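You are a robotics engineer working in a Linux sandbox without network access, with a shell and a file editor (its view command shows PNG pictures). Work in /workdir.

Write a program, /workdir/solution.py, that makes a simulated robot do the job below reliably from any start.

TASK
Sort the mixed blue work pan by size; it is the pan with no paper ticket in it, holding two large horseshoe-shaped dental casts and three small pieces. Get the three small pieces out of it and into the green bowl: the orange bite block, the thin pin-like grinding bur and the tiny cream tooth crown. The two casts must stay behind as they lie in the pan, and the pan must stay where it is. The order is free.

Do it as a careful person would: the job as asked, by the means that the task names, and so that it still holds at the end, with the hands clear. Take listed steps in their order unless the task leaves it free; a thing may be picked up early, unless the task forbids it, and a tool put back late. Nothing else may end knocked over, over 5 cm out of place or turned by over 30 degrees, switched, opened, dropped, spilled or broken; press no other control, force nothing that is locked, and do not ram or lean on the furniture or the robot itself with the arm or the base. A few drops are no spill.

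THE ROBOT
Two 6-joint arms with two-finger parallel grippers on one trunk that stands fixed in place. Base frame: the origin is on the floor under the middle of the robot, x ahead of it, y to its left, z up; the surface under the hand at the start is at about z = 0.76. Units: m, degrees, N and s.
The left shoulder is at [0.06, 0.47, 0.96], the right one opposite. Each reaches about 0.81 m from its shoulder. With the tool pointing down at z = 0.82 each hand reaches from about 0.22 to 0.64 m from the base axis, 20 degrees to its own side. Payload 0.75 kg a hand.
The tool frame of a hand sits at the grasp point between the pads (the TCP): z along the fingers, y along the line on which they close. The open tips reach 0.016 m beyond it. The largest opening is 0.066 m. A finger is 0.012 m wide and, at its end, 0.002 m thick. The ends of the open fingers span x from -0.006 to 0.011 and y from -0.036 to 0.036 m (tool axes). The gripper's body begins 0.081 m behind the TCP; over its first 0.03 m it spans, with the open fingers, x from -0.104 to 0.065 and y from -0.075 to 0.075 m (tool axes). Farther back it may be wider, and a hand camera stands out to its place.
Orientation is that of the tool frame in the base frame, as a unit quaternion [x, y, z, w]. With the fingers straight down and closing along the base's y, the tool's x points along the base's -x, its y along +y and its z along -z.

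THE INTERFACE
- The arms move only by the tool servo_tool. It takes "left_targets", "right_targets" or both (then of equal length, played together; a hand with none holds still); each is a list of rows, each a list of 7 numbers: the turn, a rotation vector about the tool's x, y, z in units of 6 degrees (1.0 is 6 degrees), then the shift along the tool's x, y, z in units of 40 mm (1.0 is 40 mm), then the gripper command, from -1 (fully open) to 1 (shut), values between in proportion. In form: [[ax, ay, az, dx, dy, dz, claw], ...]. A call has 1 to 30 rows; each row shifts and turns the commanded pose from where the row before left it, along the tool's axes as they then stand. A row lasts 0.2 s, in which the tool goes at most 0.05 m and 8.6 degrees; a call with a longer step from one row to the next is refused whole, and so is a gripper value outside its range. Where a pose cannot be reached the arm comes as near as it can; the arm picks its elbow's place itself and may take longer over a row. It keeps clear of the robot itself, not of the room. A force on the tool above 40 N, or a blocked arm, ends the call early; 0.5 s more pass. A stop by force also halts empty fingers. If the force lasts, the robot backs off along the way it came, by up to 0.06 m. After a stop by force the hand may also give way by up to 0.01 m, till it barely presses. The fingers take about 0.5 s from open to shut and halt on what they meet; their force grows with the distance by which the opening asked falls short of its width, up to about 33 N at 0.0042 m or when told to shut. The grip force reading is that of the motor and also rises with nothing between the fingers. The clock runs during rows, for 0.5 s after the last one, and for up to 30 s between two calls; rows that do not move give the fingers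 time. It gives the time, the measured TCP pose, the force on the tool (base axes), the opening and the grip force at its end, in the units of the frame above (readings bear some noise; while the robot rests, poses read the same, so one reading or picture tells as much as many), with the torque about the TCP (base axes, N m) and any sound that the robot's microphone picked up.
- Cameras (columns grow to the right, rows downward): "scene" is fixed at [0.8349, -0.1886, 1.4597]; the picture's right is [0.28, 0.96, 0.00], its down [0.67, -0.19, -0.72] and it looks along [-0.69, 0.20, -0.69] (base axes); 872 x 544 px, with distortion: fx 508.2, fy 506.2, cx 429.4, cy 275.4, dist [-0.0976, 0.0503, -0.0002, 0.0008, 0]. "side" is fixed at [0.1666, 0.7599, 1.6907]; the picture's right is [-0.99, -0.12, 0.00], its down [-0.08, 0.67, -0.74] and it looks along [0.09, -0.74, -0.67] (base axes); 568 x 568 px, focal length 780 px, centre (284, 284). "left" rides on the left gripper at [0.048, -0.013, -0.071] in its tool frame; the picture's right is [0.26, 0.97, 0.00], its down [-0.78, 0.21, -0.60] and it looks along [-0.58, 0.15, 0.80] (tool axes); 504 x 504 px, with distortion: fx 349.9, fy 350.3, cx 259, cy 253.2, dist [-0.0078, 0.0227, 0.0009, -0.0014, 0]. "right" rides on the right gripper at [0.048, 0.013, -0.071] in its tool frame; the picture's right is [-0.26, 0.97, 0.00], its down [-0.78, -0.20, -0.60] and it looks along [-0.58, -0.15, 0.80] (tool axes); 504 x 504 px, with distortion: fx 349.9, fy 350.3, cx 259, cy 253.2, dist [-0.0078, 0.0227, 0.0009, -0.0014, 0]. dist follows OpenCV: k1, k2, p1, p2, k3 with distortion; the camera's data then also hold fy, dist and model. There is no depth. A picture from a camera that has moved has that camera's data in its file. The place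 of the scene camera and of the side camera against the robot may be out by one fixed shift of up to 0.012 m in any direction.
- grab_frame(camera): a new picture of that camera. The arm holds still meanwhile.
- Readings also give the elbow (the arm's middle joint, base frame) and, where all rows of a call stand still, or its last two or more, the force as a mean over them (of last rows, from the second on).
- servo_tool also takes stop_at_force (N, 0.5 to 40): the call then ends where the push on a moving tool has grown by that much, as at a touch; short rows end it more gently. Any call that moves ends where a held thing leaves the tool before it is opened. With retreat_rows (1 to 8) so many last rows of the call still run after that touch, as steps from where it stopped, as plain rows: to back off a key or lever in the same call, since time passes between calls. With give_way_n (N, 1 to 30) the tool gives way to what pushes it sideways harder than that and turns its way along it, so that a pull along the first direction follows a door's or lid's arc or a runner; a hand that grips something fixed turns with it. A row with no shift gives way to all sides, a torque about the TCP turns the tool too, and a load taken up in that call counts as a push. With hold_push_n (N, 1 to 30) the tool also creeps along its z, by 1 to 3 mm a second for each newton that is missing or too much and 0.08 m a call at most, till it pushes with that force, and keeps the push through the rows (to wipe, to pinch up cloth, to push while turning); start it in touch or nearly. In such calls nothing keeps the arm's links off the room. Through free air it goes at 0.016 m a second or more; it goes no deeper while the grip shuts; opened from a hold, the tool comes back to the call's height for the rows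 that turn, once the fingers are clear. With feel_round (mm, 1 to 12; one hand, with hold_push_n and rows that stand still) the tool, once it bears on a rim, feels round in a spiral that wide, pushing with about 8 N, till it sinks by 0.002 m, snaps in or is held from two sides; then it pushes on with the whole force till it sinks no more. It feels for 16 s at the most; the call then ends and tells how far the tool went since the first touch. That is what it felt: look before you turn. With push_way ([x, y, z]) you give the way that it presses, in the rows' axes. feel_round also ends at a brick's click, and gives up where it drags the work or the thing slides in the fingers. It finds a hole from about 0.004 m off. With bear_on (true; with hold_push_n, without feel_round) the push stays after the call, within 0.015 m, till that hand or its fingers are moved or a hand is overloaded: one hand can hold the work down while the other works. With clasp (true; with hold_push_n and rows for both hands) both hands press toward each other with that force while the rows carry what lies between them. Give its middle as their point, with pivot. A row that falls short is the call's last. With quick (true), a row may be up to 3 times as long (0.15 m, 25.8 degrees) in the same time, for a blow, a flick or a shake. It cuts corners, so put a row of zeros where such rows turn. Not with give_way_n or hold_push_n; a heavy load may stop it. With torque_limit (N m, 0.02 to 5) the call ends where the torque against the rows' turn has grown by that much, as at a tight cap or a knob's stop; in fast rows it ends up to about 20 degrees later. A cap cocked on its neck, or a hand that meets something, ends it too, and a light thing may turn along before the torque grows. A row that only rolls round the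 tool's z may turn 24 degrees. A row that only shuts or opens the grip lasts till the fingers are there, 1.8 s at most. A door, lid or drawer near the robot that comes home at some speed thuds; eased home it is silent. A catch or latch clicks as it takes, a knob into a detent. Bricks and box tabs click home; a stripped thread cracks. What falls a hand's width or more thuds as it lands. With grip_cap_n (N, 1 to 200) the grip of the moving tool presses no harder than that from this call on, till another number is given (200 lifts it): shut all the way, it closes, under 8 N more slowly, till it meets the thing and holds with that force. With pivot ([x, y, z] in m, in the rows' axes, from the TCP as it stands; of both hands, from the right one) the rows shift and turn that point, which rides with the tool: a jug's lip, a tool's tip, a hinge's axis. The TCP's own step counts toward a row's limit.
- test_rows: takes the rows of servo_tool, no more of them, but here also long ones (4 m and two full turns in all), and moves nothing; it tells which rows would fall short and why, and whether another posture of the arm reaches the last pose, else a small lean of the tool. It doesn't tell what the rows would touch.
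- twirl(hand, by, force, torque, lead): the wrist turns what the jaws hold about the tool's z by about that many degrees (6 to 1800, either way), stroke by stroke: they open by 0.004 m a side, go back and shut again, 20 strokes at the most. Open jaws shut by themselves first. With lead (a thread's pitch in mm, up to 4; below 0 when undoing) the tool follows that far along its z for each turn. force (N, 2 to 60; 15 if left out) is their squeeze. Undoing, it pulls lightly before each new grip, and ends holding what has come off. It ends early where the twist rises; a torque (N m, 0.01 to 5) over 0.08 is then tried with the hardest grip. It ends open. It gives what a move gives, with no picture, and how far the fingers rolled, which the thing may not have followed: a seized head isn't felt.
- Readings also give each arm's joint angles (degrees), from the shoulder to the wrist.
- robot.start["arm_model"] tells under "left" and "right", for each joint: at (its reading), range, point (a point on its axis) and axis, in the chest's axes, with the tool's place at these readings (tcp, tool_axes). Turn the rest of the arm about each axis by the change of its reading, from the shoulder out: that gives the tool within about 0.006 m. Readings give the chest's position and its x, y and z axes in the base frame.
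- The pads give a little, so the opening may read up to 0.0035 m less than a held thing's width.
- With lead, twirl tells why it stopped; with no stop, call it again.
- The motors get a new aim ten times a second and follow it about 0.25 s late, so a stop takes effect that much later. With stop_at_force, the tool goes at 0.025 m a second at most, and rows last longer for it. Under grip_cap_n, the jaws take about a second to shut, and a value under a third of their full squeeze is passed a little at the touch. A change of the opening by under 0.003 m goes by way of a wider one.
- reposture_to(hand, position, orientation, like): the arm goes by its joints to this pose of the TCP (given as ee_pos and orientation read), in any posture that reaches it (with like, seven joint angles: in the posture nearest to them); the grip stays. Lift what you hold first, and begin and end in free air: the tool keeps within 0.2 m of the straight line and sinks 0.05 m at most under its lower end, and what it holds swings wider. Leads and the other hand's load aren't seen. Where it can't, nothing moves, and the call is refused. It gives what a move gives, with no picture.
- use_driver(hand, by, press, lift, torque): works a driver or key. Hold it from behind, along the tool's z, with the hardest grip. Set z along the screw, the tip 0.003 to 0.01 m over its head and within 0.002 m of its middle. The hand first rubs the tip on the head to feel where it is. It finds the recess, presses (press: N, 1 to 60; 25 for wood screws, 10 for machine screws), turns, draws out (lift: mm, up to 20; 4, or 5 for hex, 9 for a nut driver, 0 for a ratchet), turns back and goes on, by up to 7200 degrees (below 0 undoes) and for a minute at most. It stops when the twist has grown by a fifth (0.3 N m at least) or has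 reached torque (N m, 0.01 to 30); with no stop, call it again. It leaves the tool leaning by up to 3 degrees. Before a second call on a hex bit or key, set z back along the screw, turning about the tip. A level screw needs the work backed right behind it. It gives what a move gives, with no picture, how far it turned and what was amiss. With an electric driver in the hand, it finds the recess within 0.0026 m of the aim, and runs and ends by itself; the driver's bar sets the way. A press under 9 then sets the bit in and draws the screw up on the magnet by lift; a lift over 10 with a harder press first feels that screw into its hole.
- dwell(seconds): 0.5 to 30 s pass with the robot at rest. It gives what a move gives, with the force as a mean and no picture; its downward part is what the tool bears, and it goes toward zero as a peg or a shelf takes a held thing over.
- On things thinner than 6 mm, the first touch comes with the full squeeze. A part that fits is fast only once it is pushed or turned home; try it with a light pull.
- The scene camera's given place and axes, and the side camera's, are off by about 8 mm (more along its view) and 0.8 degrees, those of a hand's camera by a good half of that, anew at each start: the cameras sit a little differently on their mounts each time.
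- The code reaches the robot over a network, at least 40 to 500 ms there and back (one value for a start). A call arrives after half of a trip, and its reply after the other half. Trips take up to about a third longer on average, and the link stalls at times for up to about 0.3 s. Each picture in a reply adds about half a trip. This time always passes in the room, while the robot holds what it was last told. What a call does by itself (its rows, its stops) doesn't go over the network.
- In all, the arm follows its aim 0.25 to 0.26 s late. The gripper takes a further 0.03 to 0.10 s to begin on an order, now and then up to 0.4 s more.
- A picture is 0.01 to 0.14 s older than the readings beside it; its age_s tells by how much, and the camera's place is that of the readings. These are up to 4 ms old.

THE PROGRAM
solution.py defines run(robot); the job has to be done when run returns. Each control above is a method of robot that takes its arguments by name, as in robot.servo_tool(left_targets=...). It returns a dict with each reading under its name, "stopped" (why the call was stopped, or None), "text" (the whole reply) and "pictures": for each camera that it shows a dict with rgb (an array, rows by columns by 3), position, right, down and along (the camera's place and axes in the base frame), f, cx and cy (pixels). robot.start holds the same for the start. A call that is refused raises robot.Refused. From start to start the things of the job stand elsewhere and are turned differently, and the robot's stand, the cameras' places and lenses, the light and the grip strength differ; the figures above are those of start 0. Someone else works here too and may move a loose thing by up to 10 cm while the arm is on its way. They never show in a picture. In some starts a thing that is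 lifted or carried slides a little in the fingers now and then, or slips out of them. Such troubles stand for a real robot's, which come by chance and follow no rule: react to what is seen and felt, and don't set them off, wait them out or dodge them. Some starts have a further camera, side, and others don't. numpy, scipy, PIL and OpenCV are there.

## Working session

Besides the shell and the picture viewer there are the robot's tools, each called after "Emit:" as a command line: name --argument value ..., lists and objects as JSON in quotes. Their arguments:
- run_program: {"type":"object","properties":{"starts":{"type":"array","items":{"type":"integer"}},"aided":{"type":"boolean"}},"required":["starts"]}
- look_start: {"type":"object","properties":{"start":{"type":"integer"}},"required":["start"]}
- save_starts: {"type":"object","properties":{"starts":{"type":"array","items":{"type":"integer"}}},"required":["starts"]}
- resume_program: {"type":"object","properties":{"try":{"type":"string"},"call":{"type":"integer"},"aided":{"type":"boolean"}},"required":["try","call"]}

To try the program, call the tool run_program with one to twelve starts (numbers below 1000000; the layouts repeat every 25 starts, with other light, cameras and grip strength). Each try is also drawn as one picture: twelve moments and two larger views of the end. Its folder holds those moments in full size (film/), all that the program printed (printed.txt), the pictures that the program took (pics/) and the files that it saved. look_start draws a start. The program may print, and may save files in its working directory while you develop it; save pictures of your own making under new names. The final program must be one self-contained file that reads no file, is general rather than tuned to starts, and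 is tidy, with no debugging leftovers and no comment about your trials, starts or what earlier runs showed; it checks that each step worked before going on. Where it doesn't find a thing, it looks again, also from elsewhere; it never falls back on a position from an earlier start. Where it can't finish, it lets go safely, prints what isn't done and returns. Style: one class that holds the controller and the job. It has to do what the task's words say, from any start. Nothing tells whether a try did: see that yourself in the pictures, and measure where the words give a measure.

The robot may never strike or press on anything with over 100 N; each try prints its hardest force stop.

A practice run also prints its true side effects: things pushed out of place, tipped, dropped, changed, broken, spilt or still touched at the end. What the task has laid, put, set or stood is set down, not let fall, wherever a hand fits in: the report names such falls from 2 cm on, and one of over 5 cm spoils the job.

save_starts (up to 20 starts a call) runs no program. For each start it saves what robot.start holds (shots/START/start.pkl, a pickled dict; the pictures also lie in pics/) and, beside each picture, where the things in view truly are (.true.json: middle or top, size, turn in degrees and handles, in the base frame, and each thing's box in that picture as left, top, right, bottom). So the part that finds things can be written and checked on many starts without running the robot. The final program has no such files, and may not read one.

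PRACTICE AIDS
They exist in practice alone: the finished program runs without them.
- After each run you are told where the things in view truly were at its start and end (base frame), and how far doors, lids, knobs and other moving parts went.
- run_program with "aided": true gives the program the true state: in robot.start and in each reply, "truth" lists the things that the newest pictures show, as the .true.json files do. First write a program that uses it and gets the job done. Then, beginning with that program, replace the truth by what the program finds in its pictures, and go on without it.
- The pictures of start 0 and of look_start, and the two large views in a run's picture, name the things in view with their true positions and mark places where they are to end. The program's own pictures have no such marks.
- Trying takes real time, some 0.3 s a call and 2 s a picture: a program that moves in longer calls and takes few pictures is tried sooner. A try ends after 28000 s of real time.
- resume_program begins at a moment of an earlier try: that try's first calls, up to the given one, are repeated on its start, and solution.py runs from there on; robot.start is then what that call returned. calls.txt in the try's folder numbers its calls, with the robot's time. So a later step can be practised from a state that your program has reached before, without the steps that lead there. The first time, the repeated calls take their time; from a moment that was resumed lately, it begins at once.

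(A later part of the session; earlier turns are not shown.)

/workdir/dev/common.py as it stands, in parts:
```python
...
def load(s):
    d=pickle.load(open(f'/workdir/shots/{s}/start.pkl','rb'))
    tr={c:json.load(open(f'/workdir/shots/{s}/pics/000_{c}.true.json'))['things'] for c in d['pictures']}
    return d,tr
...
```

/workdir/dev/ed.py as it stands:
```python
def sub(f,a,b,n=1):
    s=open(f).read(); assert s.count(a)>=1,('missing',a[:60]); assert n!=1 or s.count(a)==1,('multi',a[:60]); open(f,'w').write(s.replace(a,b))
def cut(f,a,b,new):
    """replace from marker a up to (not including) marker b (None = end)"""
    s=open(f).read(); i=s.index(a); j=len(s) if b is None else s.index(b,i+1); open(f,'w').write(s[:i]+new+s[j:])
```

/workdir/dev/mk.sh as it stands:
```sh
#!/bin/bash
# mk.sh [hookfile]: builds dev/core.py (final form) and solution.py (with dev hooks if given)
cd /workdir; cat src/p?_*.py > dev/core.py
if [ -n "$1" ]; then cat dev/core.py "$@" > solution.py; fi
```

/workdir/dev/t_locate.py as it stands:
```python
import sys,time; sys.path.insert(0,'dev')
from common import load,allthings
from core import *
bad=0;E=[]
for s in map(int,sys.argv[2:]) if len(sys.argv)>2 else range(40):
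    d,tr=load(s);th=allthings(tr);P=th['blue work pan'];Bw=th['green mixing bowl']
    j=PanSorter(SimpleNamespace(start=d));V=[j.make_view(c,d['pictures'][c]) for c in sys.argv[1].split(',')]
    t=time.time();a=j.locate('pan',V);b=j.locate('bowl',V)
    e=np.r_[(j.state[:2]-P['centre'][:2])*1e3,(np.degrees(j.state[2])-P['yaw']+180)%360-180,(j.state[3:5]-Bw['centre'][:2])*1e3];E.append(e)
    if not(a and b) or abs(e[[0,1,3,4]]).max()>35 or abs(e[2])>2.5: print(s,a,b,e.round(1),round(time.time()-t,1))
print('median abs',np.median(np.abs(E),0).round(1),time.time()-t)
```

```bash
cd /workdir
cat runs/005_start1/trace.txt | cut -c1-135; python - <<'E'
import pickle
L=pickle.load(open('runs/005_start1/log.pkl','rb'))['log']
last=None
for i,e in enumerate(L):
    if e['call']=='grab_frame':
        T={t['name']:t for t in e['o']['truth']}
        if 'blue work pan' in T:
            c=(T['blue work pan']['centre'][:2],T['blue work pan']['yaw'])
            if c!=last: print(i+1,c)
            last=c
E
```

```text
  1   2.6   mv l park/go z160.7 err [-1.3  0.2  0.7] rot0.3 F [ 1  0  6] w 0.0661
  2   5.1   mv l park/go z163.3 err [ 0.7 -0.6  3.3] rot1.1 F [ 9 -9 -2] w 0.0661
  3   7.7   mv r park/go z162.0 err [-1.0  0.6  2.0] rot0.5 F [ 2  2  7] w 0.0662
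  4  10.6   mv r park/go z163.0 err [ 0.8 -0.9  3.0] rot1.4 F [ 9  9  0] w 0.0662
  6  10.6 SURVEY_BENCH ['pan', 'bowl'] -> True
  7  15.7 GRIP left -> (0.0, 26.5)
  8  18.8   mv l bring/go z137.5 err [ 3.4 -1.9 -2.5] rot0.6 F [-6 14 -2] w 0.066
  9  18.8   look {'pan': (57, 58), 'bowl': (37, 37)}
  9  18.8 BRING left -> None
 10  22.6   mv l search_pan/fly_to/go z105.8 err [-1.1 -1.3  0.8] rot0.6 F [-14  14  -2] w 0.066
 11  22.6   look {'pan': (27, 27), 'bowl': (0, 0)}
 11  22.6   sight bite block True [ 0.5  0.6] err [-0.5  0.6]
 11  22.6   sight bur True [-11.5  55.2] err [ 1.5  0.2]
 11  22.6   sight crown True [ -0.4 100.9] err [-0.4  0.9]
 11  22.6 SEARCH_PAN left bite block -> True
 11  22.6   plan bite block left [-90.0  -5.0  -0.0] cost 0.2 room 15 st 0.890
 11  22.6   plan bite block right [ 90.0 -15.0  -3.0] cost 2.8 room 11 st 0.936
 11  22.6   plan bite block left [-90.0  -5.0  -0.0] cost 0.2 room 15 st 0.890
 12  29.5   mv l pick/fly_to/go z104.4 err [-2.5 -1.9 -0.6] rot0.7 F [-13  17  -1] w 0.0461
 13  31.6   mv l pick/line_up/go z47.0 err [ 1.7 -2.4  1.6] rot0.4 F [ 2 -3  6] w 0.0461
 14  33.2   mv l pick/line_up/go z41.7 err [ 0.2  1.0 -3.8] rot0.3 F [ 10 -13  -2] w 0.0461
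 15  34.7   mv l pick/line_up/go z44.1 err [ 0.7  1.3 -1.4] rot0.3 F [-6  6 -4] w 0.0461
 16  34.7   look {'pan': (44, 45), 'bowl': (0, 0)}
 16  34.7   sight bite block True [ 0.2  1.4] err [-0.8  1.4]
 17  37.9   mv l pick/line_up/go z23.3 err [ 0.4 -0.1  0.8] rot0.4 F [ 3 -3  6] w 0.0461
 18  37.9   look {'pan': (35, 36), 'bowl': (0, 0)}
 18  37.9   sight bite block True [-0.0  1.4] err [-1.0  1.4]
 19  41.3   mv l pick z8.8 err [ 0.2 -0.0 -0.6] rot0.2 F [ 0  1  6] w 0.0461
 20  42.9   mv l pick z3.0 err [-0.5  2.1 -2.5] rot0.5 F [-8 10  4] w 0.0461
 21  45.9 GRIP left -> (0.0253, 12.3)
 22  48.0   mv l pick/go z31.9 err [ -2.4   4.1 -11.1] rot1.6 F [ 3 -2 -9] w 0.0253
 23  49.7   mv l pick/go z40.4 err [-0.5  0.7 -2.5] rot0.3 F [ 13 -15  -6] w 0.0253
 23  49.7 PICK bite block left -> True
 24  53.6   mv l put/go z110.3 err [ 2.8 -0.1  5.3] rot1.0 F [  8 -16  -3] w 0.0253
 25  53.6   look {'pan': (30, 30), 'bowl': (17, 28)}
 26  56.4   mv l put/go z107.2 err [ 2.5  0.7  2.2] rot0.5 F [-6 14 -1] w 0.0253
 27  58.7   mv l put/go z33.9 err [-0.5 -0.7 -0.0] rot0.3 F [ 2 -2  5] w 0.0253
 28  60.7   mv l put z15.7 err [-3.2  2.2 -2.2] rot0.9 F [-4  5  5] w 0.0253
 29  62.4   mv l put z14.4 err [-0.0 -2.2  0.5] rot0.5 F [ 0  0  6] w 0.0253
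 30  64.9 GRIP left 0.0373 -> (0.0371, 0.0)
 31  67.1   mv l put/go z38.7 err [-1.5 -0.8 -0.3] rot0.4 F [ -1  -2 -10] w 0.0371
 31  67.1 PUT bite block left -> True
 32  69.0   mv l check_bowl/go z70.0 err [ 0.6  0.6 -0.0] rot0.4 F [ 1 -2 -9] w 0.0304
 33  69.0   look {'pan': (28, 29), 'bowl': (10, 10)}
 33  69.0 CHECK_BOWL bite block left -> True
 33  69.0   plan bur left [-3.0  5.0  0.0] cost 0.3 room 14 st 0.855
 33  69.0   plan bur right [-159.0   30.0   -3.0] cost 25.7 room -3 st 0.930
 33  69.0   plan bur left [-3.0  5.0  0.0] cost 0.3 room 14 st 0.855
 34  72.9   mv l pick/fly_to/rise/go z105.4 err [-0.5  0.0  0.4] rot0.3 F [ 0 -1 -9] w 0.0165
 35  76.6   mv l pick/fly_to/go z103.0 err [-2.5 -1.5 -2.0] rot0.7 F [-14  15  -1] w 0.0165
 36  78.9   mv l pick/line_up/go z44.8 err [ 0.7  0.7  1.3] rot0.1 F [ 0 -1  5] w 0.0165
 37  78.9   look {'pan': (1, 2), 'bowl': (0, 0)}
 37  78.9   sight bur True [-13.0  55.1] err [ 2.0  0.4]
 38  82.1   mv l pick/line_up/go z9.8 err [ 1.3  0.3 -1.7] rot0.2 F [ 2 -4  5] w 0.0165
 39  82.1   look {'pan': (0, 0), 'bowl': (0, 0)}
 39  82.1   sight bur True [-13.4  55.0] err [ 1.6  0.2]
 40  84.5   mv l pick/go z7.3 err [ 0.0  0.1 -0.1] rot0.3 F [ 3 -3  4] w 0.0165
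 41  85.8   mv l pick/touch_down z6.9 err [ 0.0 -0.2  1.1] rot0.1 F [-1  1  6] w 0.0165
 42  87.1   mv l pick/touch_down z5.2 err [-0.3  0.2 -0.3] rot0.1 F [-1  3  4] w 0.0165
 43  88.3   mv l pick/touch_down z3.7 err [ 0.2 -0.3  0.1] rot0.1 F [ 0  1  4] w 0.0165
 44  89.6   mv l pick/touch_down z3.3 err [-0.1  0.0  1.1] rot0.0 F [-2  4  7] w 0.0166
 45  90.9   mv l pick/touch_down z3.3 err [ 0.0 -0.1  1.5] rot0.0 F [-3  5 10] w 0.0166
 45  90.9 TOUCH_DOWN left 0.7554357787137382 -> True
 46  93.0 GRIP left -> (0.0008, 32.6)
 47  95.2   mv l pick/go z41.3 err [-1.3  0.2 -2.1] rot0.5 F [ 4 -4 -9] w 0.0008
 47  95.2 PICK bur left -> True
 48  99.0   mv l put/go z105.9 err [ 0.7  0.6  0.9] rot0.9 F [ 10 -16  -3] w 0.0008
 49  99.0   look {'pan': (6, 7), 'bowl': (25, 25)}
 50 101.7   mv l put/go z105.7 err [ 2.7  1.5  0.7] rot0.5 F [  9 -14  -3] w 0.0008
 51 104.0   mv l put/go z43.9 err [ 0.1 -0.6  1.4] rot0.1 F [ 3 -2  5] w 0.0008
 52 105.9   mv l put z25.6 err [-0.8  0.5 -0.9] rot0.3 F [ 1 -2  6] w 0.0008
 53 107.4   mv l put z22.8 err [-0.3 -0.2  0.4] rot0.3 F [ 0 -1  6] w 0.0008
 54 109.9 GRIP left 0.0128 -> (0.0131, 0.0)
 55 112.0   mv l put/go z46.3 err [-1.0  0.5 -1.2] rot0.2 F [  0  -1 -10] w 0.0131
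 55 112.0 PUT bur left -> True
 56 113.9   mv l check_bowl/go z70.0 err [ 0.1  0.6 -0.0] rot0.3 F [ 0 -1 -9] w 0.0299
 57 113.9   look {'pan': (0, 0), 'bowl': (11, 11)}
 57 113.9 CHECK_BOWL bur left -> True
 57 113.9   plan crown left [-45.0   0.0   0.0] cost 0.0 room 13 st 0.796
 57 113.9   plan crown left [-45.0   0.0   0.0] cost 0.0 room 13 st 0.796
 58 117.7   mv l pick/fly_to/rise/go z105.7 err [-0.4  0.4  0.7] rot0.4 F [ 1 -1 -9] w 0.0251
 59 120.2   mv l pick/fly_to/go z103.9 err [ 1.3  0.1 -1.1] rot0.2 F [-14  16  -2] w 0.0251
 60 122.7   mv l pick/line_up/go z42.2 err [-2.5 -1.6 -2.8] rot0.4 F [ 13 -16  -5] w 0.0251
 61 124.3   mv l pick/line_up/go z44.5 err [ 0.6  1.0 -0.5] rot0.3 F [ 10 -10  -5] w 0.0251
 62 124.3   look {'pan': (10, 10), 'bowl': (0, 0)}
 62 124.3   sight crown False False err False
 62 124.3 TRUTH USED crown
 63 127.3   mv l pick/line_up/go z20.5 err [-0.1  0.9  0.5] rot0.5 F [ 3 -1  6] w 0.0251
 64 127.3   look {'pan': (0, 0), 'bowl': (0, 0)}
 64 127.3   sight crown False False err False
 64 127.3 TRUTH USED crown
 65 130.2   mv l pick z6.8 err [-1.1  1.2 -2.2] rot0.7 F [-10  10   5] w 0.0251
 66 131.7   mv l pick z4.2 err [-1.6  2.3 -0.8] rot0.5 F [ 2 -2  4] w 0.0251
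 67 134.7 GRIP left -> (0.0106, 13.8)
 68 136.8   mv l pick/go z48.0 err [ 0.3 -0.5  4.7] rot0.1 F [  0   0 -10] w 0.0105
 68 136.8 PICK crown left -> True
 69 140.9   mv l put/go z105.3 err [ 1.1  1.2  0.3] rot0.5 F [  9 -15  -4] w 0.0105
 70 140.9   look {'pan': (30, 30), 'bowl': (25, 25)}
 71 143.9   mv l put/go z105.2 err [ 0.9  0.4  0.2] rot0.2 F [  8 -16  -3] w 0.0105
 72 146.2   mv l put/go z42.4 err [ 1.2  0.7  0.3] rot0.2 F [ 0 -2  6] w 0.0105
 73 148.1   mv l put z26.4 err [ 1.2  0.5  0.3] rot0.0 F [ 1 -2  6] w 0.0105
 74 149.8   mv l put z21.4 err [ 1.7  0.3 -0.7] rot0.6 F [ 2 -3  6] w 0.0105
 75 152.2 GRIP left 0.0225 -> (0.0226, 0.0)
 76 154.3   mv l put/go z47.4 err [ 0.6 -1.3  0.3] rot0.5 F [-1  0 -9] w 0.0226
 76 154.3 PUT crown left -> True
 77 156.1   mv l check_bowl/go z70.4 err [ 1.0  0.7  0.4] rot0.4 F [ 1  0 -9] w 0.0297
 78 156.1   look {'pan': (39, 42), 'bowl': (8, 8)}
 78 156.1 CHECK_BOWL crown left -> True
 79 159.1   mv l park/rise/go z105.2 err [-0.2 -0.6  0.2] rot0.0 F [ 1 -1 -9] w 0.0297
 80 161.1   mv l park/go z161.0 err [ 2.5  2.1  1.0] rot0.4 F [ 0 -3 -9] w 0.0297
 81 164.2   mv l park/go z159.8 err [-0.1  2.1 -0.2] rot0.9 F [ 7 -9 -1] w 0.0297
9 ([0.405, 0.04], 0.0)
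25 ([0.41, 0.039], -1.0)
49 ([0.41, 0.036], -1.0)
70 ([0.41, 0.035], -1.0)
```

```bash
cd /workdir; ls; ls dev src runs; wc -l src/*; cat dev/mk.sh; cat src/p0_head.py
```

```text
dev
pics
runs
shots
solution.py
src
start0
dev:
a1.py
a10.py
a10_lib.py
a11.py
a12.py
a2.py
a3.py
a4.py
a5.py
a6.py
a7.py
a8.py
a9.py
b1.py
base0.py
common.py
core.py
ed.py
geo.py
hook.py
kin.py
lamp.py
m1.png
m2.png
mk.sh
mont.py
poses.pkl
t1.py
t_dbg.py
t_locate.py
t_mock.py
t_plan.py
t_replay0.py
tab.py
viz.py
vl.py

runs:
003_start1
004_start2
004_start26
004_start5
005_start1

src:
p0_head.py
p1_kin.py
p2_est.py
p3_det.py
p4_move.py
p5_job.py
  194 src/p0_head.py
   75 src/p1_kin.py
  323 src/p2_est.py
  122 src/p3_det.py
  240 src/p4_move.py
  195 src/p5_job.py
 1149 total
#!/bin/bash
# mk.sh [hookfile]: builds dev/core.py (final form) and solution.py (with dev hooks if given)
cd /workdir; cat src/p?_*.py > dev/core.py
if [ -n "$1" ]; then cat dev/core.py "$@" > solution.py; fi
"""Moves the bite block, the bur and the crown out of the blue work pan into the green bowl."""
from itertools import product
from types import SimpleNamespace

import cv2
import numpy as np
from scipy.spatial.transform import Rotation

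HANDS = ("left", "right")
FIXED_CAMERAS = ("scene", "side")
TABLE = 0.76

# The pan in its own frame: origin on the table under its middle, y along it, the low end at -y.
PAN_RIM, PAN_OUT, PAN_IN = 0.0815, 0.0775, 0.0746
PAN_LIP, PAN_SLOPE, PAN_FLOOR_END, PAN_END = -0.1695, -0.0935, 0.160, 0.1645
PAN_FLOOR, PAN_LIP_HEIGHT, PAN_HEIGHT = 0.003, 0.032, 0.075
CAST_HEIGHT = 0.031

# The bowl: its inner radius at some heights over the table, and its rim.
BOWL_HEIGHTS, BOWL_RADII = (0.007, 0.02, 0.045, 0.085), (0.026, 0.038, 0.051, 0.060)
BOWL_FLOOR, BOWL_HEIGHT, BOWL_RIM = 0.007, 0.085, 0.0635

# The gripper in the tool frame: the point between its tips, and the outline of a shut finger.
TIP = np.array([0.004, 0.0, 0.0152])
FINGER = np.array([(0.0188, 0.0238, -0.035), (0.0088, 0.0018, 0.0152), (0.0088, 0.0, 0.0152),
                   (-0.001, 0.0, 0.0152), (-0.0208, 0.0053, -0.04)])
FULL_OPENING = 0.066

# Each piece: its size as it lies, the opening and the force to take it with, the height of the tips
# over the floor, and how many degrees the fingers may well be turned and rolled against it.
PIECES = {
    "bite block": SimpleNamespace(size=(0.050, 0.026, 0.012), opening=0.046, force=15, tips=0.002,
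                                  skew=5, roll=7),
    "bur": SimpleNamespace(size=(0.027, 0.0024, 0.003), opening=0.016, force=200, tips=0.0,
                           skew=18, roll=3),
    "crown": SimpleNamespace(size=(0.010, 0.010, 0.010), opening=0.025, force=12, tips=0.002,
                             skew=None, roll=7),
}
RELEASE_GAP = 0.010
TRIES = 5

# Heights of the tips over the table. The hands stay low, as a lamp hangs over the bench.
PARK_HEIGHT, ENTRY_HEIGHT, CARRY_HEIGHT = 0.16, 0.14, 0.105
HOVER = 0.04

# Near full stretch the joints' friction reads as a large force, so the wrist stays this far in.
EASY_STRETCH, MOST_STRETCH = 0.90, 0.955

# Per joint: half of the band within which friction holds it still, and the band's middle.
DEAD_BAND = np.radians([0.22, 1.25, 0.52, 0.2, 0.4, 0.25])
SAG = np.radians([0.0, -0.75, 0.0, 0.0, -0.1, 0.0])

# The estimated state: pan, bowl, the error of each camera's mount and of each arm's joint readings.
STATE = {"pan": np.arange(0, 3), "bowl": np.arange(3, 5), "scene": np.arange(5, 11),
         "side": np.arange(11, 17), "left": np.arange(17, 23), "right": np.arange(23, 29),
         "left arm": np.arange(29, 35), "right arm": np.arange(35, 41)}
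PAN_SPREAD, BOWL_SPREAD = np.array([0.012, 0.012, 0.05]), np.array([0.012, 0.012])
JOINT_SPREAD, TIP_SPREAD = np.radians([2.0, 1.0, 1.5, 4.0, 2.5, 2.0]), 0.008
SPREAD = np.r_[PAN_SPREAD, BOWL_SPREAD, ([0.01] * 3 + [0.01] * 3) * 2,
               ([0.006] * 3 + [0.0035] * 3) * 2, JOINT_SPREAD, JOINT_SPREAD]

DOWN = np.diag([-1.0, 1.0, -1.0, 1.0])
CELL = 0.0005    # size of a pixel in the pictures that are laid flat

inv = np.linalg.inv
norm = np.linalg.norm


def frame(turn=(0, 0, 0), shift=(0, 0, 0)):
    """The 4 x 4 transform with this rotation vector and shift."""
    result = np.eye(4)
    result[:3, :3] = cv2.Rodrigues(np.array(turn, float))[0]
    result[:3, 3] = shift
    return result


def placed(pose, position):
    """The pose with its orientation kept, at another position."""
    result = pose.copy()
    result[:3, 3] = position
    return result


def raised(pose, height):
    return frame(shift=(0, 0, height)) @ pose


def turn_of(pose):
    return Rotation.from_matrix(pose[:3, :3]).as_rotvec()


def apply(pose, points):
    return np.asarray(points, float) @ pose[:3, :3].T + pose[:3, 3]


def unit(vectors):
    return vectors / (norm(vectors, axis=-1, keepdims=True) + 1e-12)


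def disc(radius):
    return cv2.getStructuringElement(cv2.MORPH_ELLIPSE, (2 * radius + 1,) * 2)


def sample(image, pixels, outside=np.nan):
    """The image at a two-dimensional array of pixel positions."""
    return cv2.remap(image, pixels.astype(np.float32), None, cv2.INTER_LINEAR,
                     borderMode=cv2.BORDER_CONSTANT, borderValue=(outside,) * 3)


def filled(colour_map):
    """The regions of a colour map, with their holes filled."""
    mask = (colour_map > 0.35).astype(np.uint8)
    contours = cv2.findContours(mask, cv2.RETR_EXTERNAL, cv2.CHAIN_APPROX_SIMPLE)[0]
    return cv2.drawContours(mask, contours, -1, 1, cv2.FILLED)


def project(picture, camera, points):
    """Pixels of the points, for a camera whose pose is given in the points' frame."""
    local = (points - camera[:3, 3]) @ camera[:3, :3]
    depth = np.maximum(local[..., 2], 1e-3)
    x, y = local[..., 0] / depth, local[..., 1] / depth
    k1, k2, p1, p2, k3 = picture.get("dist", np.zeros(5))
    r = np.minimum(x * x + y * y, 2.0)
    u = x * k + 2 * p1 * x * y + p2 * (r + 2 * x * x)
    v = y * k + 2 * p2 * x * y + p1 * (r + 2 * y * y)
    return np.stack([picture["f"] * u + picture["cx"],
                     picture.get("fy", picture["f"]) * v + picture["cy"]], -1)


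def step_table(image, pixels, normals, reach, width):
    """How much the image falls along each normal, at every offset from -reach to reach."""
    offsets = np.arange(-reach - width, reach + width + 1)
    profile = sample(image, pixels[:, None] + offsets[None, :, None] * normals[:, None])
    n = 2 * reach + 1
    table = sum(profile[:, i:i + n] - profile[:, width + 1 + i:width + 1 + i + n]
                for i in range(width)) / width
    return np.nan_to_num(table if table.ndim == 2 else norm(table, axis=2))


def strongest_step(image, pixels, normals, reach, width):
    """Offset and size of the strongest step along each normal, near ones preferred."""
    table = step_table(image, pixels, normals, reach, width)
    best = (table * (1 - 0.3 * np.linspace(-1, 1, 2 * reach + 1) ** 2)).argmax(1)
    best = np.clip(best, 1, 2 * reach - 1)
    before, at, after = (table[np.arange(len(best)), best + i] for i in (-1, 0, 1))
    fraction = 0.5 * (before - after) / np.minimum(before - 2 * at + after, -1e-6)
    return best - reach + np.clip(fraction, -1, 1), at


def line_points(lines, spacing, least=2):
    """Evenly spaced points on the lines, and the direction of the line at each."""
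    points, directions = [], []
    for a, b in np.array(lines, float):
        n = max(least, int(norm(b - a) / spacing))
        points.append(a + np.outer((np.arange(n) + 0.5) / n, b - a))
        directions.append(np.tile(unit(b - a), (n, 1)))
    return np.vstack(points), np.vstack(directions)


def pan_wall_height(y):
    return np.interp(y, [PAN_LIP, PAN_SLOPE], [PAN_LIP_HEIGHT, PAN_HEIGHT])


def pan_hit(origin, rays, half_width):
    """How many of its own lengths each ray goes before it meets the pan, in the pan's frame."""
    nearest = np.full(len(rays), np.inf)
    walls = ((0, half_width), (0, -half_width), (1, PAN_END), (1, PAN_LIP + 0.002), (2, PAN_FLOOR))
    for axis, level in walls:
        length = (level - origin[axis]) / np.where(rays[:, axis] == 0, 1e-9, rays[:, axis])
        x, y, z = (origin + length[:, None] * rays).T
        hit = ((length > 0) & (abs(x) < half_width + 1e-6) & (y > PAN_LIP) & (y < PAN_END + 1e-6)
               & (z > 0) & (z < pan_wall_height(y)))
        nearest = np.where(hit, np.minimum(nearest, length), nearest)
    return nearest


class PanSorter:
    """Finds the pan and the bowl, keeps the arms calibrated on them and moves the pieces."""

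    def __init__(self, robot):
        self.robot = robot
        self.reading = robot.start
        self.random = np.random.default_rng(0)
        self.state = np.zeros(len(SPREAD))
        self.covariance = np.diag(SPREAD ** 2)
        self.arms = {hand: self.make_arm(hand) for hand in HANDS}
        self.working_hand = None
        self.spots = {}
        self.cast_votes = 0
        self.casts = None
        self.block_in_bowl = None
        self.delivered = []
```

```bash
cd /workdir; cat src/p1_kin.py src/p2_est.py
```

```text
    # ---- Kinematics ----

    def make_arm(self, hand):
        model = self.robot.start["arm_model"][hand]
        used = [0, 1, 3, 4, 5, 6]
        chest = np.eye(4)
        chest[:3, :3] = np.transpose(self.robot.start["chest axes"])
        chest[:3, 3] = self.robot.start["chest position"]
        tool = frame(Rotation.from_matrix(np.transpose(model["tool_axes"])).as_rotvec(), model["tcp"])
        points = apply(chest, np.array(model["point"])[used])
        shoulder, elbow, wrist = points[[1, 2, 4]]
        return SimpleNamespace(
            used=used, home=np.radians(model["at"])[used], points=points, tool=chest @ tool,
            axes=unit(np.array(model["axis"])[used] @ chest[:3, :3].T),
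            shoulder=shoulder, length=norm(elbow - shoulder) + norm(wrist - elbow),
            wrist=apply(inv(chest @ tool), wrist) - TIP,
            mount=inv(self.read_pose(hand)) @ self.given_pose(self.robot.start["pictures"][hand]),
            band=DEAD_BAND.copy(), slack=-SAG, way=np.zeros(6), opening=FULL_OPENING,
            empty=None, holds=None, load=None, seen_at=None)

    def read_pose(self, hand):
        turn = Rotation.from_quat(self.reading[hand + "_orientation"]).as_rotvec()
        return frame(turn, self.reading[hand + "_ee_pos"])

    def read_joints(self, hand):
        return np.radians(self.reading[hand + "_joint angles"])[self.arms[hand].used]

    def forward(self, hand, joints):
        """The tool's pose at these joint angles, and its Jacobian (shift, then turn)."""
        arm = self.arms[hand]
        pose, points, axes = np.eye(4), [], []
        for point, axis, angle in zip(arm.points, arm.axes, joints - arm.home):
            points.append(apply(pose, point))
            axes.append(pose[:3, :3] @ axis)
            turn = frame(axis * angle)
            pose = pose @ placed(turn, point - turn[:3, :3] @ point)
        pose = pose @ arm.tool
        return pose, np.hstack([np.cross(axes, pose[:3, 3] - points), axes]).T

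    def inverse(self, hand, target, joints):
        """The joint angles near the given ones that put the tool at the target."""
        for _ in range(30):
            pose, jacobian = self.forward(hand, joints)
            error = np.r_[target[:3, 3] - pose[:3, 3], turn_of(target @ inv(pose))]
            if norm(error) < 1e-6:
                break
            step = np.linalg.solve(jacobian.T @ jacobian + 1e-7 * np.eye(6), jacobian.T @ error)
            joints = joints + step * min(1, 0.3 / abs(step).max())
        return joints

    def true_pose(self, hand, joints, read_pose, state):
        """Where the tool is, given its readings and the estimated errors of the joints."""
        true = self.forward(hand, joints + state[STATE[hand + " arm"]])[0]
        return true @ inv(self.forward(hand, joints)[0]) @ read_pose

    def tips(self, hand):
        """The pose of the point between the fingertips."""
        tool = self.true_pose(hand, self.read_joints(hand), self.read_pose(hand), self.state)
        return tool @ frame(shift=TIP)

    def stretch(self, hand, tips):
        """How far the arm is stretched at a pose of the tips (or at several); 1 is straight."""
        arm = self.arms[hand]
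        wrist = tips[..., :3, :3] @ arm.wrist + tips[..., :3, 3]
        return norm(wrist - arm.shoulder, axis=-1) / arm.length

    def leaned(self, hand, tips, stretch):
        """The pose, leaned towards the shoulder as little as keeps the arm within that stretch."""
        axis = unit(np.cross([0, 0, 1], self.arms[hand].shoulder - tips[:3, 3]))
        for angle in np.radians(np.arange(0, 35, 0.25)):
            pose = placed(frame(axis * angle) @ tips, tips[:3, 3])
            if self.stretch(hand, pose) <= stretch:
                break
        return pose

    # ---- Where the pan, the bowl, the cameras and the hands truly are ----

    @staticmethod
    def given_pose(picture):
        axes = np.transpose([picture["right"], picture["down"], picture["along"]])
        return frame(Rotation.from_matrix(axes).as_rotvec(), picture["position"])

    @staticmethod
    def frame_of(thing, state):
        place = state[STATE[thing]]
        return frame((0, 0, place[2] if thing == "pan" else 0), (place[0], place[1], TABLE))

    def make_view(self, camera, picture):
        """A picture with its colour maps and, for a hand's camera, the arm's readings."""
        rgb = cv2.GaussianBlur(picture["rgb"].astype(np.float32), (0, 0), 0.7)
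        red, green, blue = cv2.split(rgb)
        blueness = np.maximum(0.96 * blue - (red + green) / 2 - 8, 0) * (blue > green)
        greenness = np.maximum(green - np.maximum(red, blue) - 2, 0)
        view = SimpleNamespace(
            camera=camera, picture=picture, rgb=rgb, value=rgb.max(2),
            blueness=np.minimum(blueness, 90) if camera in HANDS else blueness, greenness=greenness,
            blue=np.minimum(blueness / (45 + 0.08 * blue), 1),
            green=np.minimum(greenness / (green + 30) / 0.14, 1))
        if camera in HANDS:
            view.joints, view.tool = self.read_joints(camera), self.read_pose(camera)
            view.opening = self.reading[camera + "_grip_width"]
        return view

    def grab(self, camera):
        return self.make_view(camera, self.robot.grab_frame(camera=camera)["pictures"][camera])

    def camera_pose(self, view, thing=None, state=None):
        """The view's camera in the frame of "pan", "bowl" or "tool", else in the base frame."""
        state = self.state if state is None else state
        error = state[STATE[view.camera]]
        pose = self.arms[view.camera].mount if view.camera in HANDS else self.given_pose(view.picture)
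        pose = placed(frame(error[:3]) @ pose, pose[:3, 3] + error[3:])
        if view.camera in HANDS and thing != "tool":
            pose = self.true_pose(view.camera, view.joints, view.tool, state) @ pose
        return inv(self.frame_of(thing, state)) @ pose if thing in STATE else pose

    def unhidden(self, view, margin=4):
        """A map of the picture: 1 where no finger is in the way."""
        mask = np.ones(view.value.shape, np.float32)
        if view.camera in HANDS:
            camera = self.camera_pose(view, "tool")
            outline = np.vstack([(0.021, 0.06, -0.036), (0.021, 0.02, -0.036), FINGER[1:],
                                 (-0.03, 0.008, -0.066), (-0.03, 0.06, -0.066), (0.0, 0.07, -0.05)])
            for side in (-1, 1):
                local = apply(inv(camera), (outline + (0, view.opening / 2, 0)) * (1, side, 1))
                pixels = local[:, :2] / np.maximum(local[:, 2:], 0.004) * view.picture["f"]
                pixels += view.picture["cx"], view.picture["cy"]
                cv2.fillPoly(mask, [pixels.round().astype(np.int32)], 0)
        return cv2.erode(mask, disc(margin))

    def edge_set(self, view, thing, state, points, along, outward, free, image, least, fine=None):
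        """Those of the edge points that lie in the picture, with their pixels and normals.
        Across such an edge the image has a step of the least size; the fine image places it."""
        camera = self.camera_pose(view, thing, state)
        pixels = project(view.picture, camera, points)
        tangents = unit(project(view.picture, camera, points + 1e-3 * along) - pixels)
        normals = tangents[:, ::-1] * (-1, 1)
        away = project(view.picture, camera, points + 1e-3 * outward) - pixels
        normals *= np.sign((away * normals).sum(1, keepdims=True))
        keep = (points - camera[:3, 3]) @ camera[:3, 2] > 0.025
        if len(points):
            keep &= sample(free, pixels[None], 0)[0] > 0.99
        return SimpleNamespace(thing=thing, points=points[keep], pixels=pixels[keep],
                               normals=normals[keep], image=image, least=least, fine=fine,
                               outline=fine is not None)

    def pan_edges(self, view, state, free):
        """The pan's outline against its surroundings, and the creases round its floor."""
        eye = self.camera_pose(view, "pan", state)[:3, 3]
        free = free * (cv2.dilate(cv2.erode(view.green, disc(2)), disc(7)) < 0.5)
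        spacing = 0.006 if view.camera in HANDS else 0.011
        top, low, floor = PAN_HEIGHT, PAN_LIP_HEIGHT, PAN_FLOOR
        outline = [((-PAN_RIM, PAN_END, top), (PAN_RIM, PAN_END, top)),
                   ((-PAN_RIM, PAN_LIP, low), (PAN_RIM, PAN_LIP, low))]
        creases = [((-PAN_IN, PAN_FLOOR_END, floor), (PAN_IN, PAN_FLOOR_END, floor))]
        for s in (-1, 1):
            outline += [((s * PAN_RIM, PAN_SLOPE, top), (s * PAN_RIM, PAN_END, top)),
                        ((s * PAN_OUT, PAN_SLOPE, top), (s * PAN_OUT, -PAN_END, low))]
            creases += [((s * PAN_IN, -PAN_FLOOR_END, floor), (s * PAN_IN, PAN_FLOOR_END, floor))]
            if view.camera not in HANDS:
                outline += [((s * PAN_OUT, -PAN_END, 0), (s * PAN_OUT, PAN_END, 0)),
                            ((-PAN_OUT, s * PAN_END, 0), (PAN_OUT, s * PAN_END, 0))]

        points, along = line_points(outline, spacing, 24)
        across = unit(np.cross(points - eye, along))
        ahead, behind = (np.isfinite(pan_hit(eye, points - eye + s * 0.005 * across, PAN_OUT + 0.0015))
                         for s in (1, -1))
        seen = ahead != behind
        outward = np.where(ahead[:, None], -across, across)
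        edges = [self.edge_set(view, "pan", state, points[seen], along[seen], outward[seen], free,
                               view.blue, 0.3, view.blueness)]
        points, along = line_points(creases, spacing)
        seen = pan_hit(eye, points * (0.95, 0.97, 1) - eye, PAN_RIM - 0.003) > 0.999
        return edges + [self.edge_set(view, "pan", state, points[seen], along[seen],
                                      np.cross(points - eye, along)[seen], free, view.rgb, 10)]

    def bowl_edges(self, view, state, free):
        """The part of the bowl's rim that stands out against its surroundings."""
        eye = self.camera_pose(view, "bowl", state)[:3, 3]
        angles = np.linspace(0, 2 * np.pi, 60, endpoint=False)
        radial = np.c_[np.cos(angles), np.sin(angles), 0 * angles]
        points = BOWL_RIM * radial + (0, 0, BOWL_HEIGHT)
        seen = ((eye - points) * (radial - (0, 0, 0.15))).sum(1) < 0
        return [self.edge_set(view, "bowl", state, points[seen], np.cross([0, 0, 1], radial[seen]),
                              radial[seen], free, view.green, 0.4, view.greenness)]

    def finger_edges(self, view, state):
        """The outline of the dark fingers near their tips."""
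        a, b, c, d, e = FINGER + (0, view.opening / 2, 0)
        lines = [(b + 0.04 * (a - b), b + 0.6 * (a - b)), (c + 0.1 * (d - c), c + 0.9 * (d - c)),
                 (d + 0.05 * (e - d), d + 0.55 * (e - d))]
        points, along = line_points(lines, 0.0022)
        both = [np.vstack([x, x * (1, -1, 1)]) for x in (points, along, points - (a + c + e) / 3)]
        return [self.edge_set(view, "tool", state, *both, np.ones_like(view.value),
                              -np.log(view.value + 25), 0.3, -view.value)]

    def linearise(self, view, edges, state, index):
        """How far each edge point lies outside its pixel, and how that changes with the state."""
        def offsets(x):
            return np.concatenate([
                ((project(view.picture, self.camera_pose(view, e.thing, x), e.points) - e.pixels)
                 * e.normals).sum(1) for e in edges])

        at = offsets(state)
        jacobian = np.zeros((len(at), len(state)))
        for i in index:
            jacobian[:, i] = (offsets(state + 1e-6 * np.eye(len(state))[i]) - at) / 1e-6
        return at, jacobian

    def rough_fit(self, view, edges, index):
        """The likely state that best lays the outlines on the picture, by a random search."""
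        edges = [e for e in edges if e.outline and len(e.points)]
        state = self.state.copy()
        if not edges:
            return state
        root = np.linalg.cholesky(self.covariance[np.ix_(index, index)])
        effect = self.linearise(view, edges, state, index)[1][:, index] @ root
        spread = np.percentile(norm(effect, axis=1), 80)
        if spread < 2.5:
            return state
        reach = int(min(4 * spread, 90))
        mean, shape = np.zeros(len(index)), np.eye(len(index))
        for share in (0.6, 0.5, 0.4, 0.3, 0.2, 0.15):
            width = int(np.clip(share * spread, 3, 16))
            table = np.vstack([step_table(e.image, e.pixels, e.normals, reach, width)
                               for e in edges]).clip(0, 1)
            tries = self.random.multivariate_normal(mean, shape, 2500)
            columns = np.clip((tries @ effect.T).round().astype(int) + reach, 0, 2 * reach)
            score = table[np.arange(len(table)), columns].sum(1) - 0.5 * (tries ** 2).sum(1)
            best = tries[np.argsort(-score)[:100]]
            mean, shape = best.mean(0), 1.3 * np.cov(best.T)
        state[index] += root @ mean
        return state

    @staticmethod
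    def match(edges, reach):
        """Move the edge points' pixels onto the edges in the picture; drop those that find none."""
        offset, size = strongest_step(edges.image, edges.pixels, edges.normals, reach, 3)
        if edges.outline:
            rough = edges.pixels + offset[:, None] * edges.normals
            offset += strongest_step(edges.fine, rough, edges.normals, 3, 2)[0]
        found = size > edges.least
        edges.pixels = (edges.pixels + offset[:, None] * edges.normals)[found]
        edges.points, edges.normals = edges.points[found], edges.normals[found]

    def fit(self, view, things):
        """A Kalman update on the outlines of these things: state, covariance and, for each thing,
        how many of its outline's points fit and how many were in view."""
        free = self.unhidden(view)
        makers = {"pan": lambda x: self.pan_edges(view, x, free),
                  "bowl": lambda x: self.bowl_edges(view, x, free),
                  "tool": lambda x: self.finger_edges(view, x)}
        parts = [view.camera, *things] + ([] if "tool" in things else [view.camera + " arm"])
        index = np.concatenate([STATE[part] for part in parts if part in STATE])
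        state = self.rough_fit(view, [e for t in things for e in makers[t](self.state)], index)
        prior = information = inv(self.covariance)
        for reach in (12, 7, 4, 4):
            edges = [e for t in things for e in makers[t](state)
                     if len(e.points) and (reach < 7 or e.outline)]
            expected = [len(e.points) for e in edges]
            support = {thing: (0, 0) for thing in things}
            if not edges:
                return self.state, self.covariance, support
            for e in edges:
                self.match(e, reach)
            offsets, jacobian = self.linearise(view, edges, state, index)
            noise, origin = max(0.8, reach / 4), state
            for _ in range(5):
                left = offsets + jacobian @ (state - origin)
                weighted = jacobian.T / (4 * (noise ** 2 + left ** 2))
                information = prior + weighted @ jacobian
                state = state - np.linalg.solve(information, weighted @ left + prior @ (state - self.state))
        fits = np.split(abs(left) < (4 if view.camera in HANDS else 1.5), np.cumsum([len(e.points) for e in edges]))
        for e, fit, count in zip(edges, fits, expected):
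            if e.outline:
                support[e.thing] = (fit.sum(), count)
        return state, inv(information), support

    def loosen(self, part, spread):
        """Allow for a change of this much in a part of the state."""
        self.covariance[STATE[part], STATE[part]] += np.square(spread)

    def reset(self, part, value, spread):
        self.state, self.covariance = self.state.copy(), self.covariance.copy()
        self.state[STATE[part]] = value
        self.covariance[STATE[part]] = self.covariance[:, STATE[part]] = 0
        self.loosen(part, spread)

    def guess(self, thing, views):
        """Where the silhouette of the bowl, or of a blue pan that holds something orange, best
        covers its colour in the views; None if no view shows that colour on the bench."""
        if thing == "bowl":
            corners = [(r * np.cos(a), r * np.sin(a), z) for a in np.radians(np.arange(0, 360, 20))
                       for r, z in ((0.03, 0), (BOWL_RADII[2], BOWL_HEIGHTS[2]), (BOWL_RIM, BOWL_HEIGHT))]
        else:
            corners = [(x, y, z) for x in (-PAN_RIM, PAN_RIM) for y in (PAN_LIP, PAN_SLOPE, PAN_END)
                       for z in (0, pan_wall_height(y))]
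        maps, seeds = [], []
        for view in views:
            camera, picture = self.camera_pose(view), view.picture
            mask = filled(view.green if thing == "bowl" else view.blue)
            worth = (mask - 0.4 + (5 * mask * self.orange(view) if thing == "pan" else 0))
            maps.append((picture, camera, (worth * self.unhidden(view))[::2, ::2].astype(np.float32)))
            _, _, stats, middles = cv2.connectedComponentsWithStats(mask)
            for i in 1 + np.argsort(-stats[1:, cv2.CC_STAT_AREA])[:3]:
                pixel = (middles[i] - (picture["cx"], picture["cy"])) / picture["f"]
                ray = camera[:3, :3] @ np.r_[pixel, 1]
                point = camera[:3, 3] + ray * (TABLE + 0.04 - camera[2, 3]) / min(ray[2], -1e-3)
                if stats[i, cv2.CC_STAT_AREA] > 500 and norm(point[:2]) < 0.75:
                    seeds.append(point[:2])

        def score(place):
            points = apply(frame((0, 0, place[2]), (place[0], place[1], TABLE)), corners)
            total = 0
            for picture, camera, worth in maps:
                hull = cv2.convexHull((project(picture, camera, points) / 2).round().astype(np.int32))
                inside = cv2.fillConvexPoly(np.zeros_like(worth), hull, 1)
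                scale = norm(points.mean(0) - camera[:3, 3]) / picture["f"]
                total += np.vdot(inside, worth) * min(scale, 0.0015) ** 2
            return total

        def climb(place):
            best = score(place)
            for size in (8, 4, 2, 1):
                steps = size * np.diag([0.003, 0.003, 0.02])[:len(STATE[thing])]
                for _ in range(6):
                    value, near = max(((score(place + s), place + s) for s in (*steps, *-steps)),
                                      key=lambda pair: pair[0])
                    if value <= best:
                        break
                    best, place = value, near
            return best, place[:len(STATE[thing])]

        yaws = [0] if thing == "bowl" else np.radians(np.arange(0, 360, 20))
        starts = sorted((np.r_[seed, yaw] for seed in seeds for yaw in yaws), key=score)[-8:]
        return max(map(climb, starts), key=lambda pair: pair[0])[1] if starts else None

    def locate(self, thing, views):
        """Search the whole bench for the pan or the bowl; True if its outline fits somewhere."""
        guess = self.guess(thing, views)
        if guess is None:
            return False
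        before, results = (self.state, self.covariance), []
        for start in [guess] if thing == "bowl" else [guess, guess + (0, 0, np.pi)]:
            self.state, self.covariance = before
            self.reset(thing, start, BOWL_SPREAD if thing == "bowl" else PAN_SPREAD)
            total = 0
            for view in views:
                state, covariance, support = self.fit(view, [thing])
                fitting, expected = support[thing]
                if fitting >= max(10, 0.3 * expected):
                    self.state, self.covariance, total = state, covariance, total + fitting
            results.append((total, self.state, self.covariance))
        total, self.state, self.covariance = max(results, key=lambda r: r[0])
        if total < (12 if thing == "bowl" else 35):
            self.state, self.covariance = before
            return False
        return True

    @staticmethod
    def orange(view):
        red, green, blue = cv2.split(view.rgb)
        return np.clip((red - blue) / (red + 20) / 0.25 - 0.4, 0, 1) * (red > green)

    def survey_bench(self, things, views=()):
        """Find these things afresh with the fixed cameras and the given views."""
        cameras = [c for c in FIXED_CAMERAS if c in self.robot.start["pictures"]]
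        views = [self.grab(camera) for camera in cameras] + list(views)
        return all([self.locate(thing, views) for thing in things])

    def look(self, hand):
        """Take a picture with the hand's camera and correct the estimates by it. Whatever is
        no longer where it was is searched for."""
        view, arm = self.grab(hand), self.arms[hand]
        if arm.seen_at is None:
            shift = np.zeros((3, len(self.state)))
            shift[:, STATE[hand + " arm"]] = self.forward(hand, view.joints)[1][:3] / TIP_SPREAD
            self.covariance = inv(inv(self.covariance) + shift.T @ shift)
        else:
            self.loosen(hand + " arm", 0.003 + 0.02 * np.minimum(abs(view.joints - arm.seen_at), 0.3))
        arm.seen_at = view.joints

        if view.opening > 0.013 and not arm.holds:
            state, covariance, support = self.fit(view, ["tool"])
            if support["tool"][0] >= 25:
                self.state, self.covariance = state, covariance
        for attempt in range(2):
            state, covariance, support = self.fit(view, ["pan", "bowl"])
            view.support = support
            lost = [thing for thing, (fitting, expected) in support.items()
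                    if expected >= 15 and fitting < 0.3 * expected]
            if not lost:
                self.state, self.covariance = state, covariance
                break
            if attempt == 0:
                self.survey_bench(lost, [view])
        return view
```

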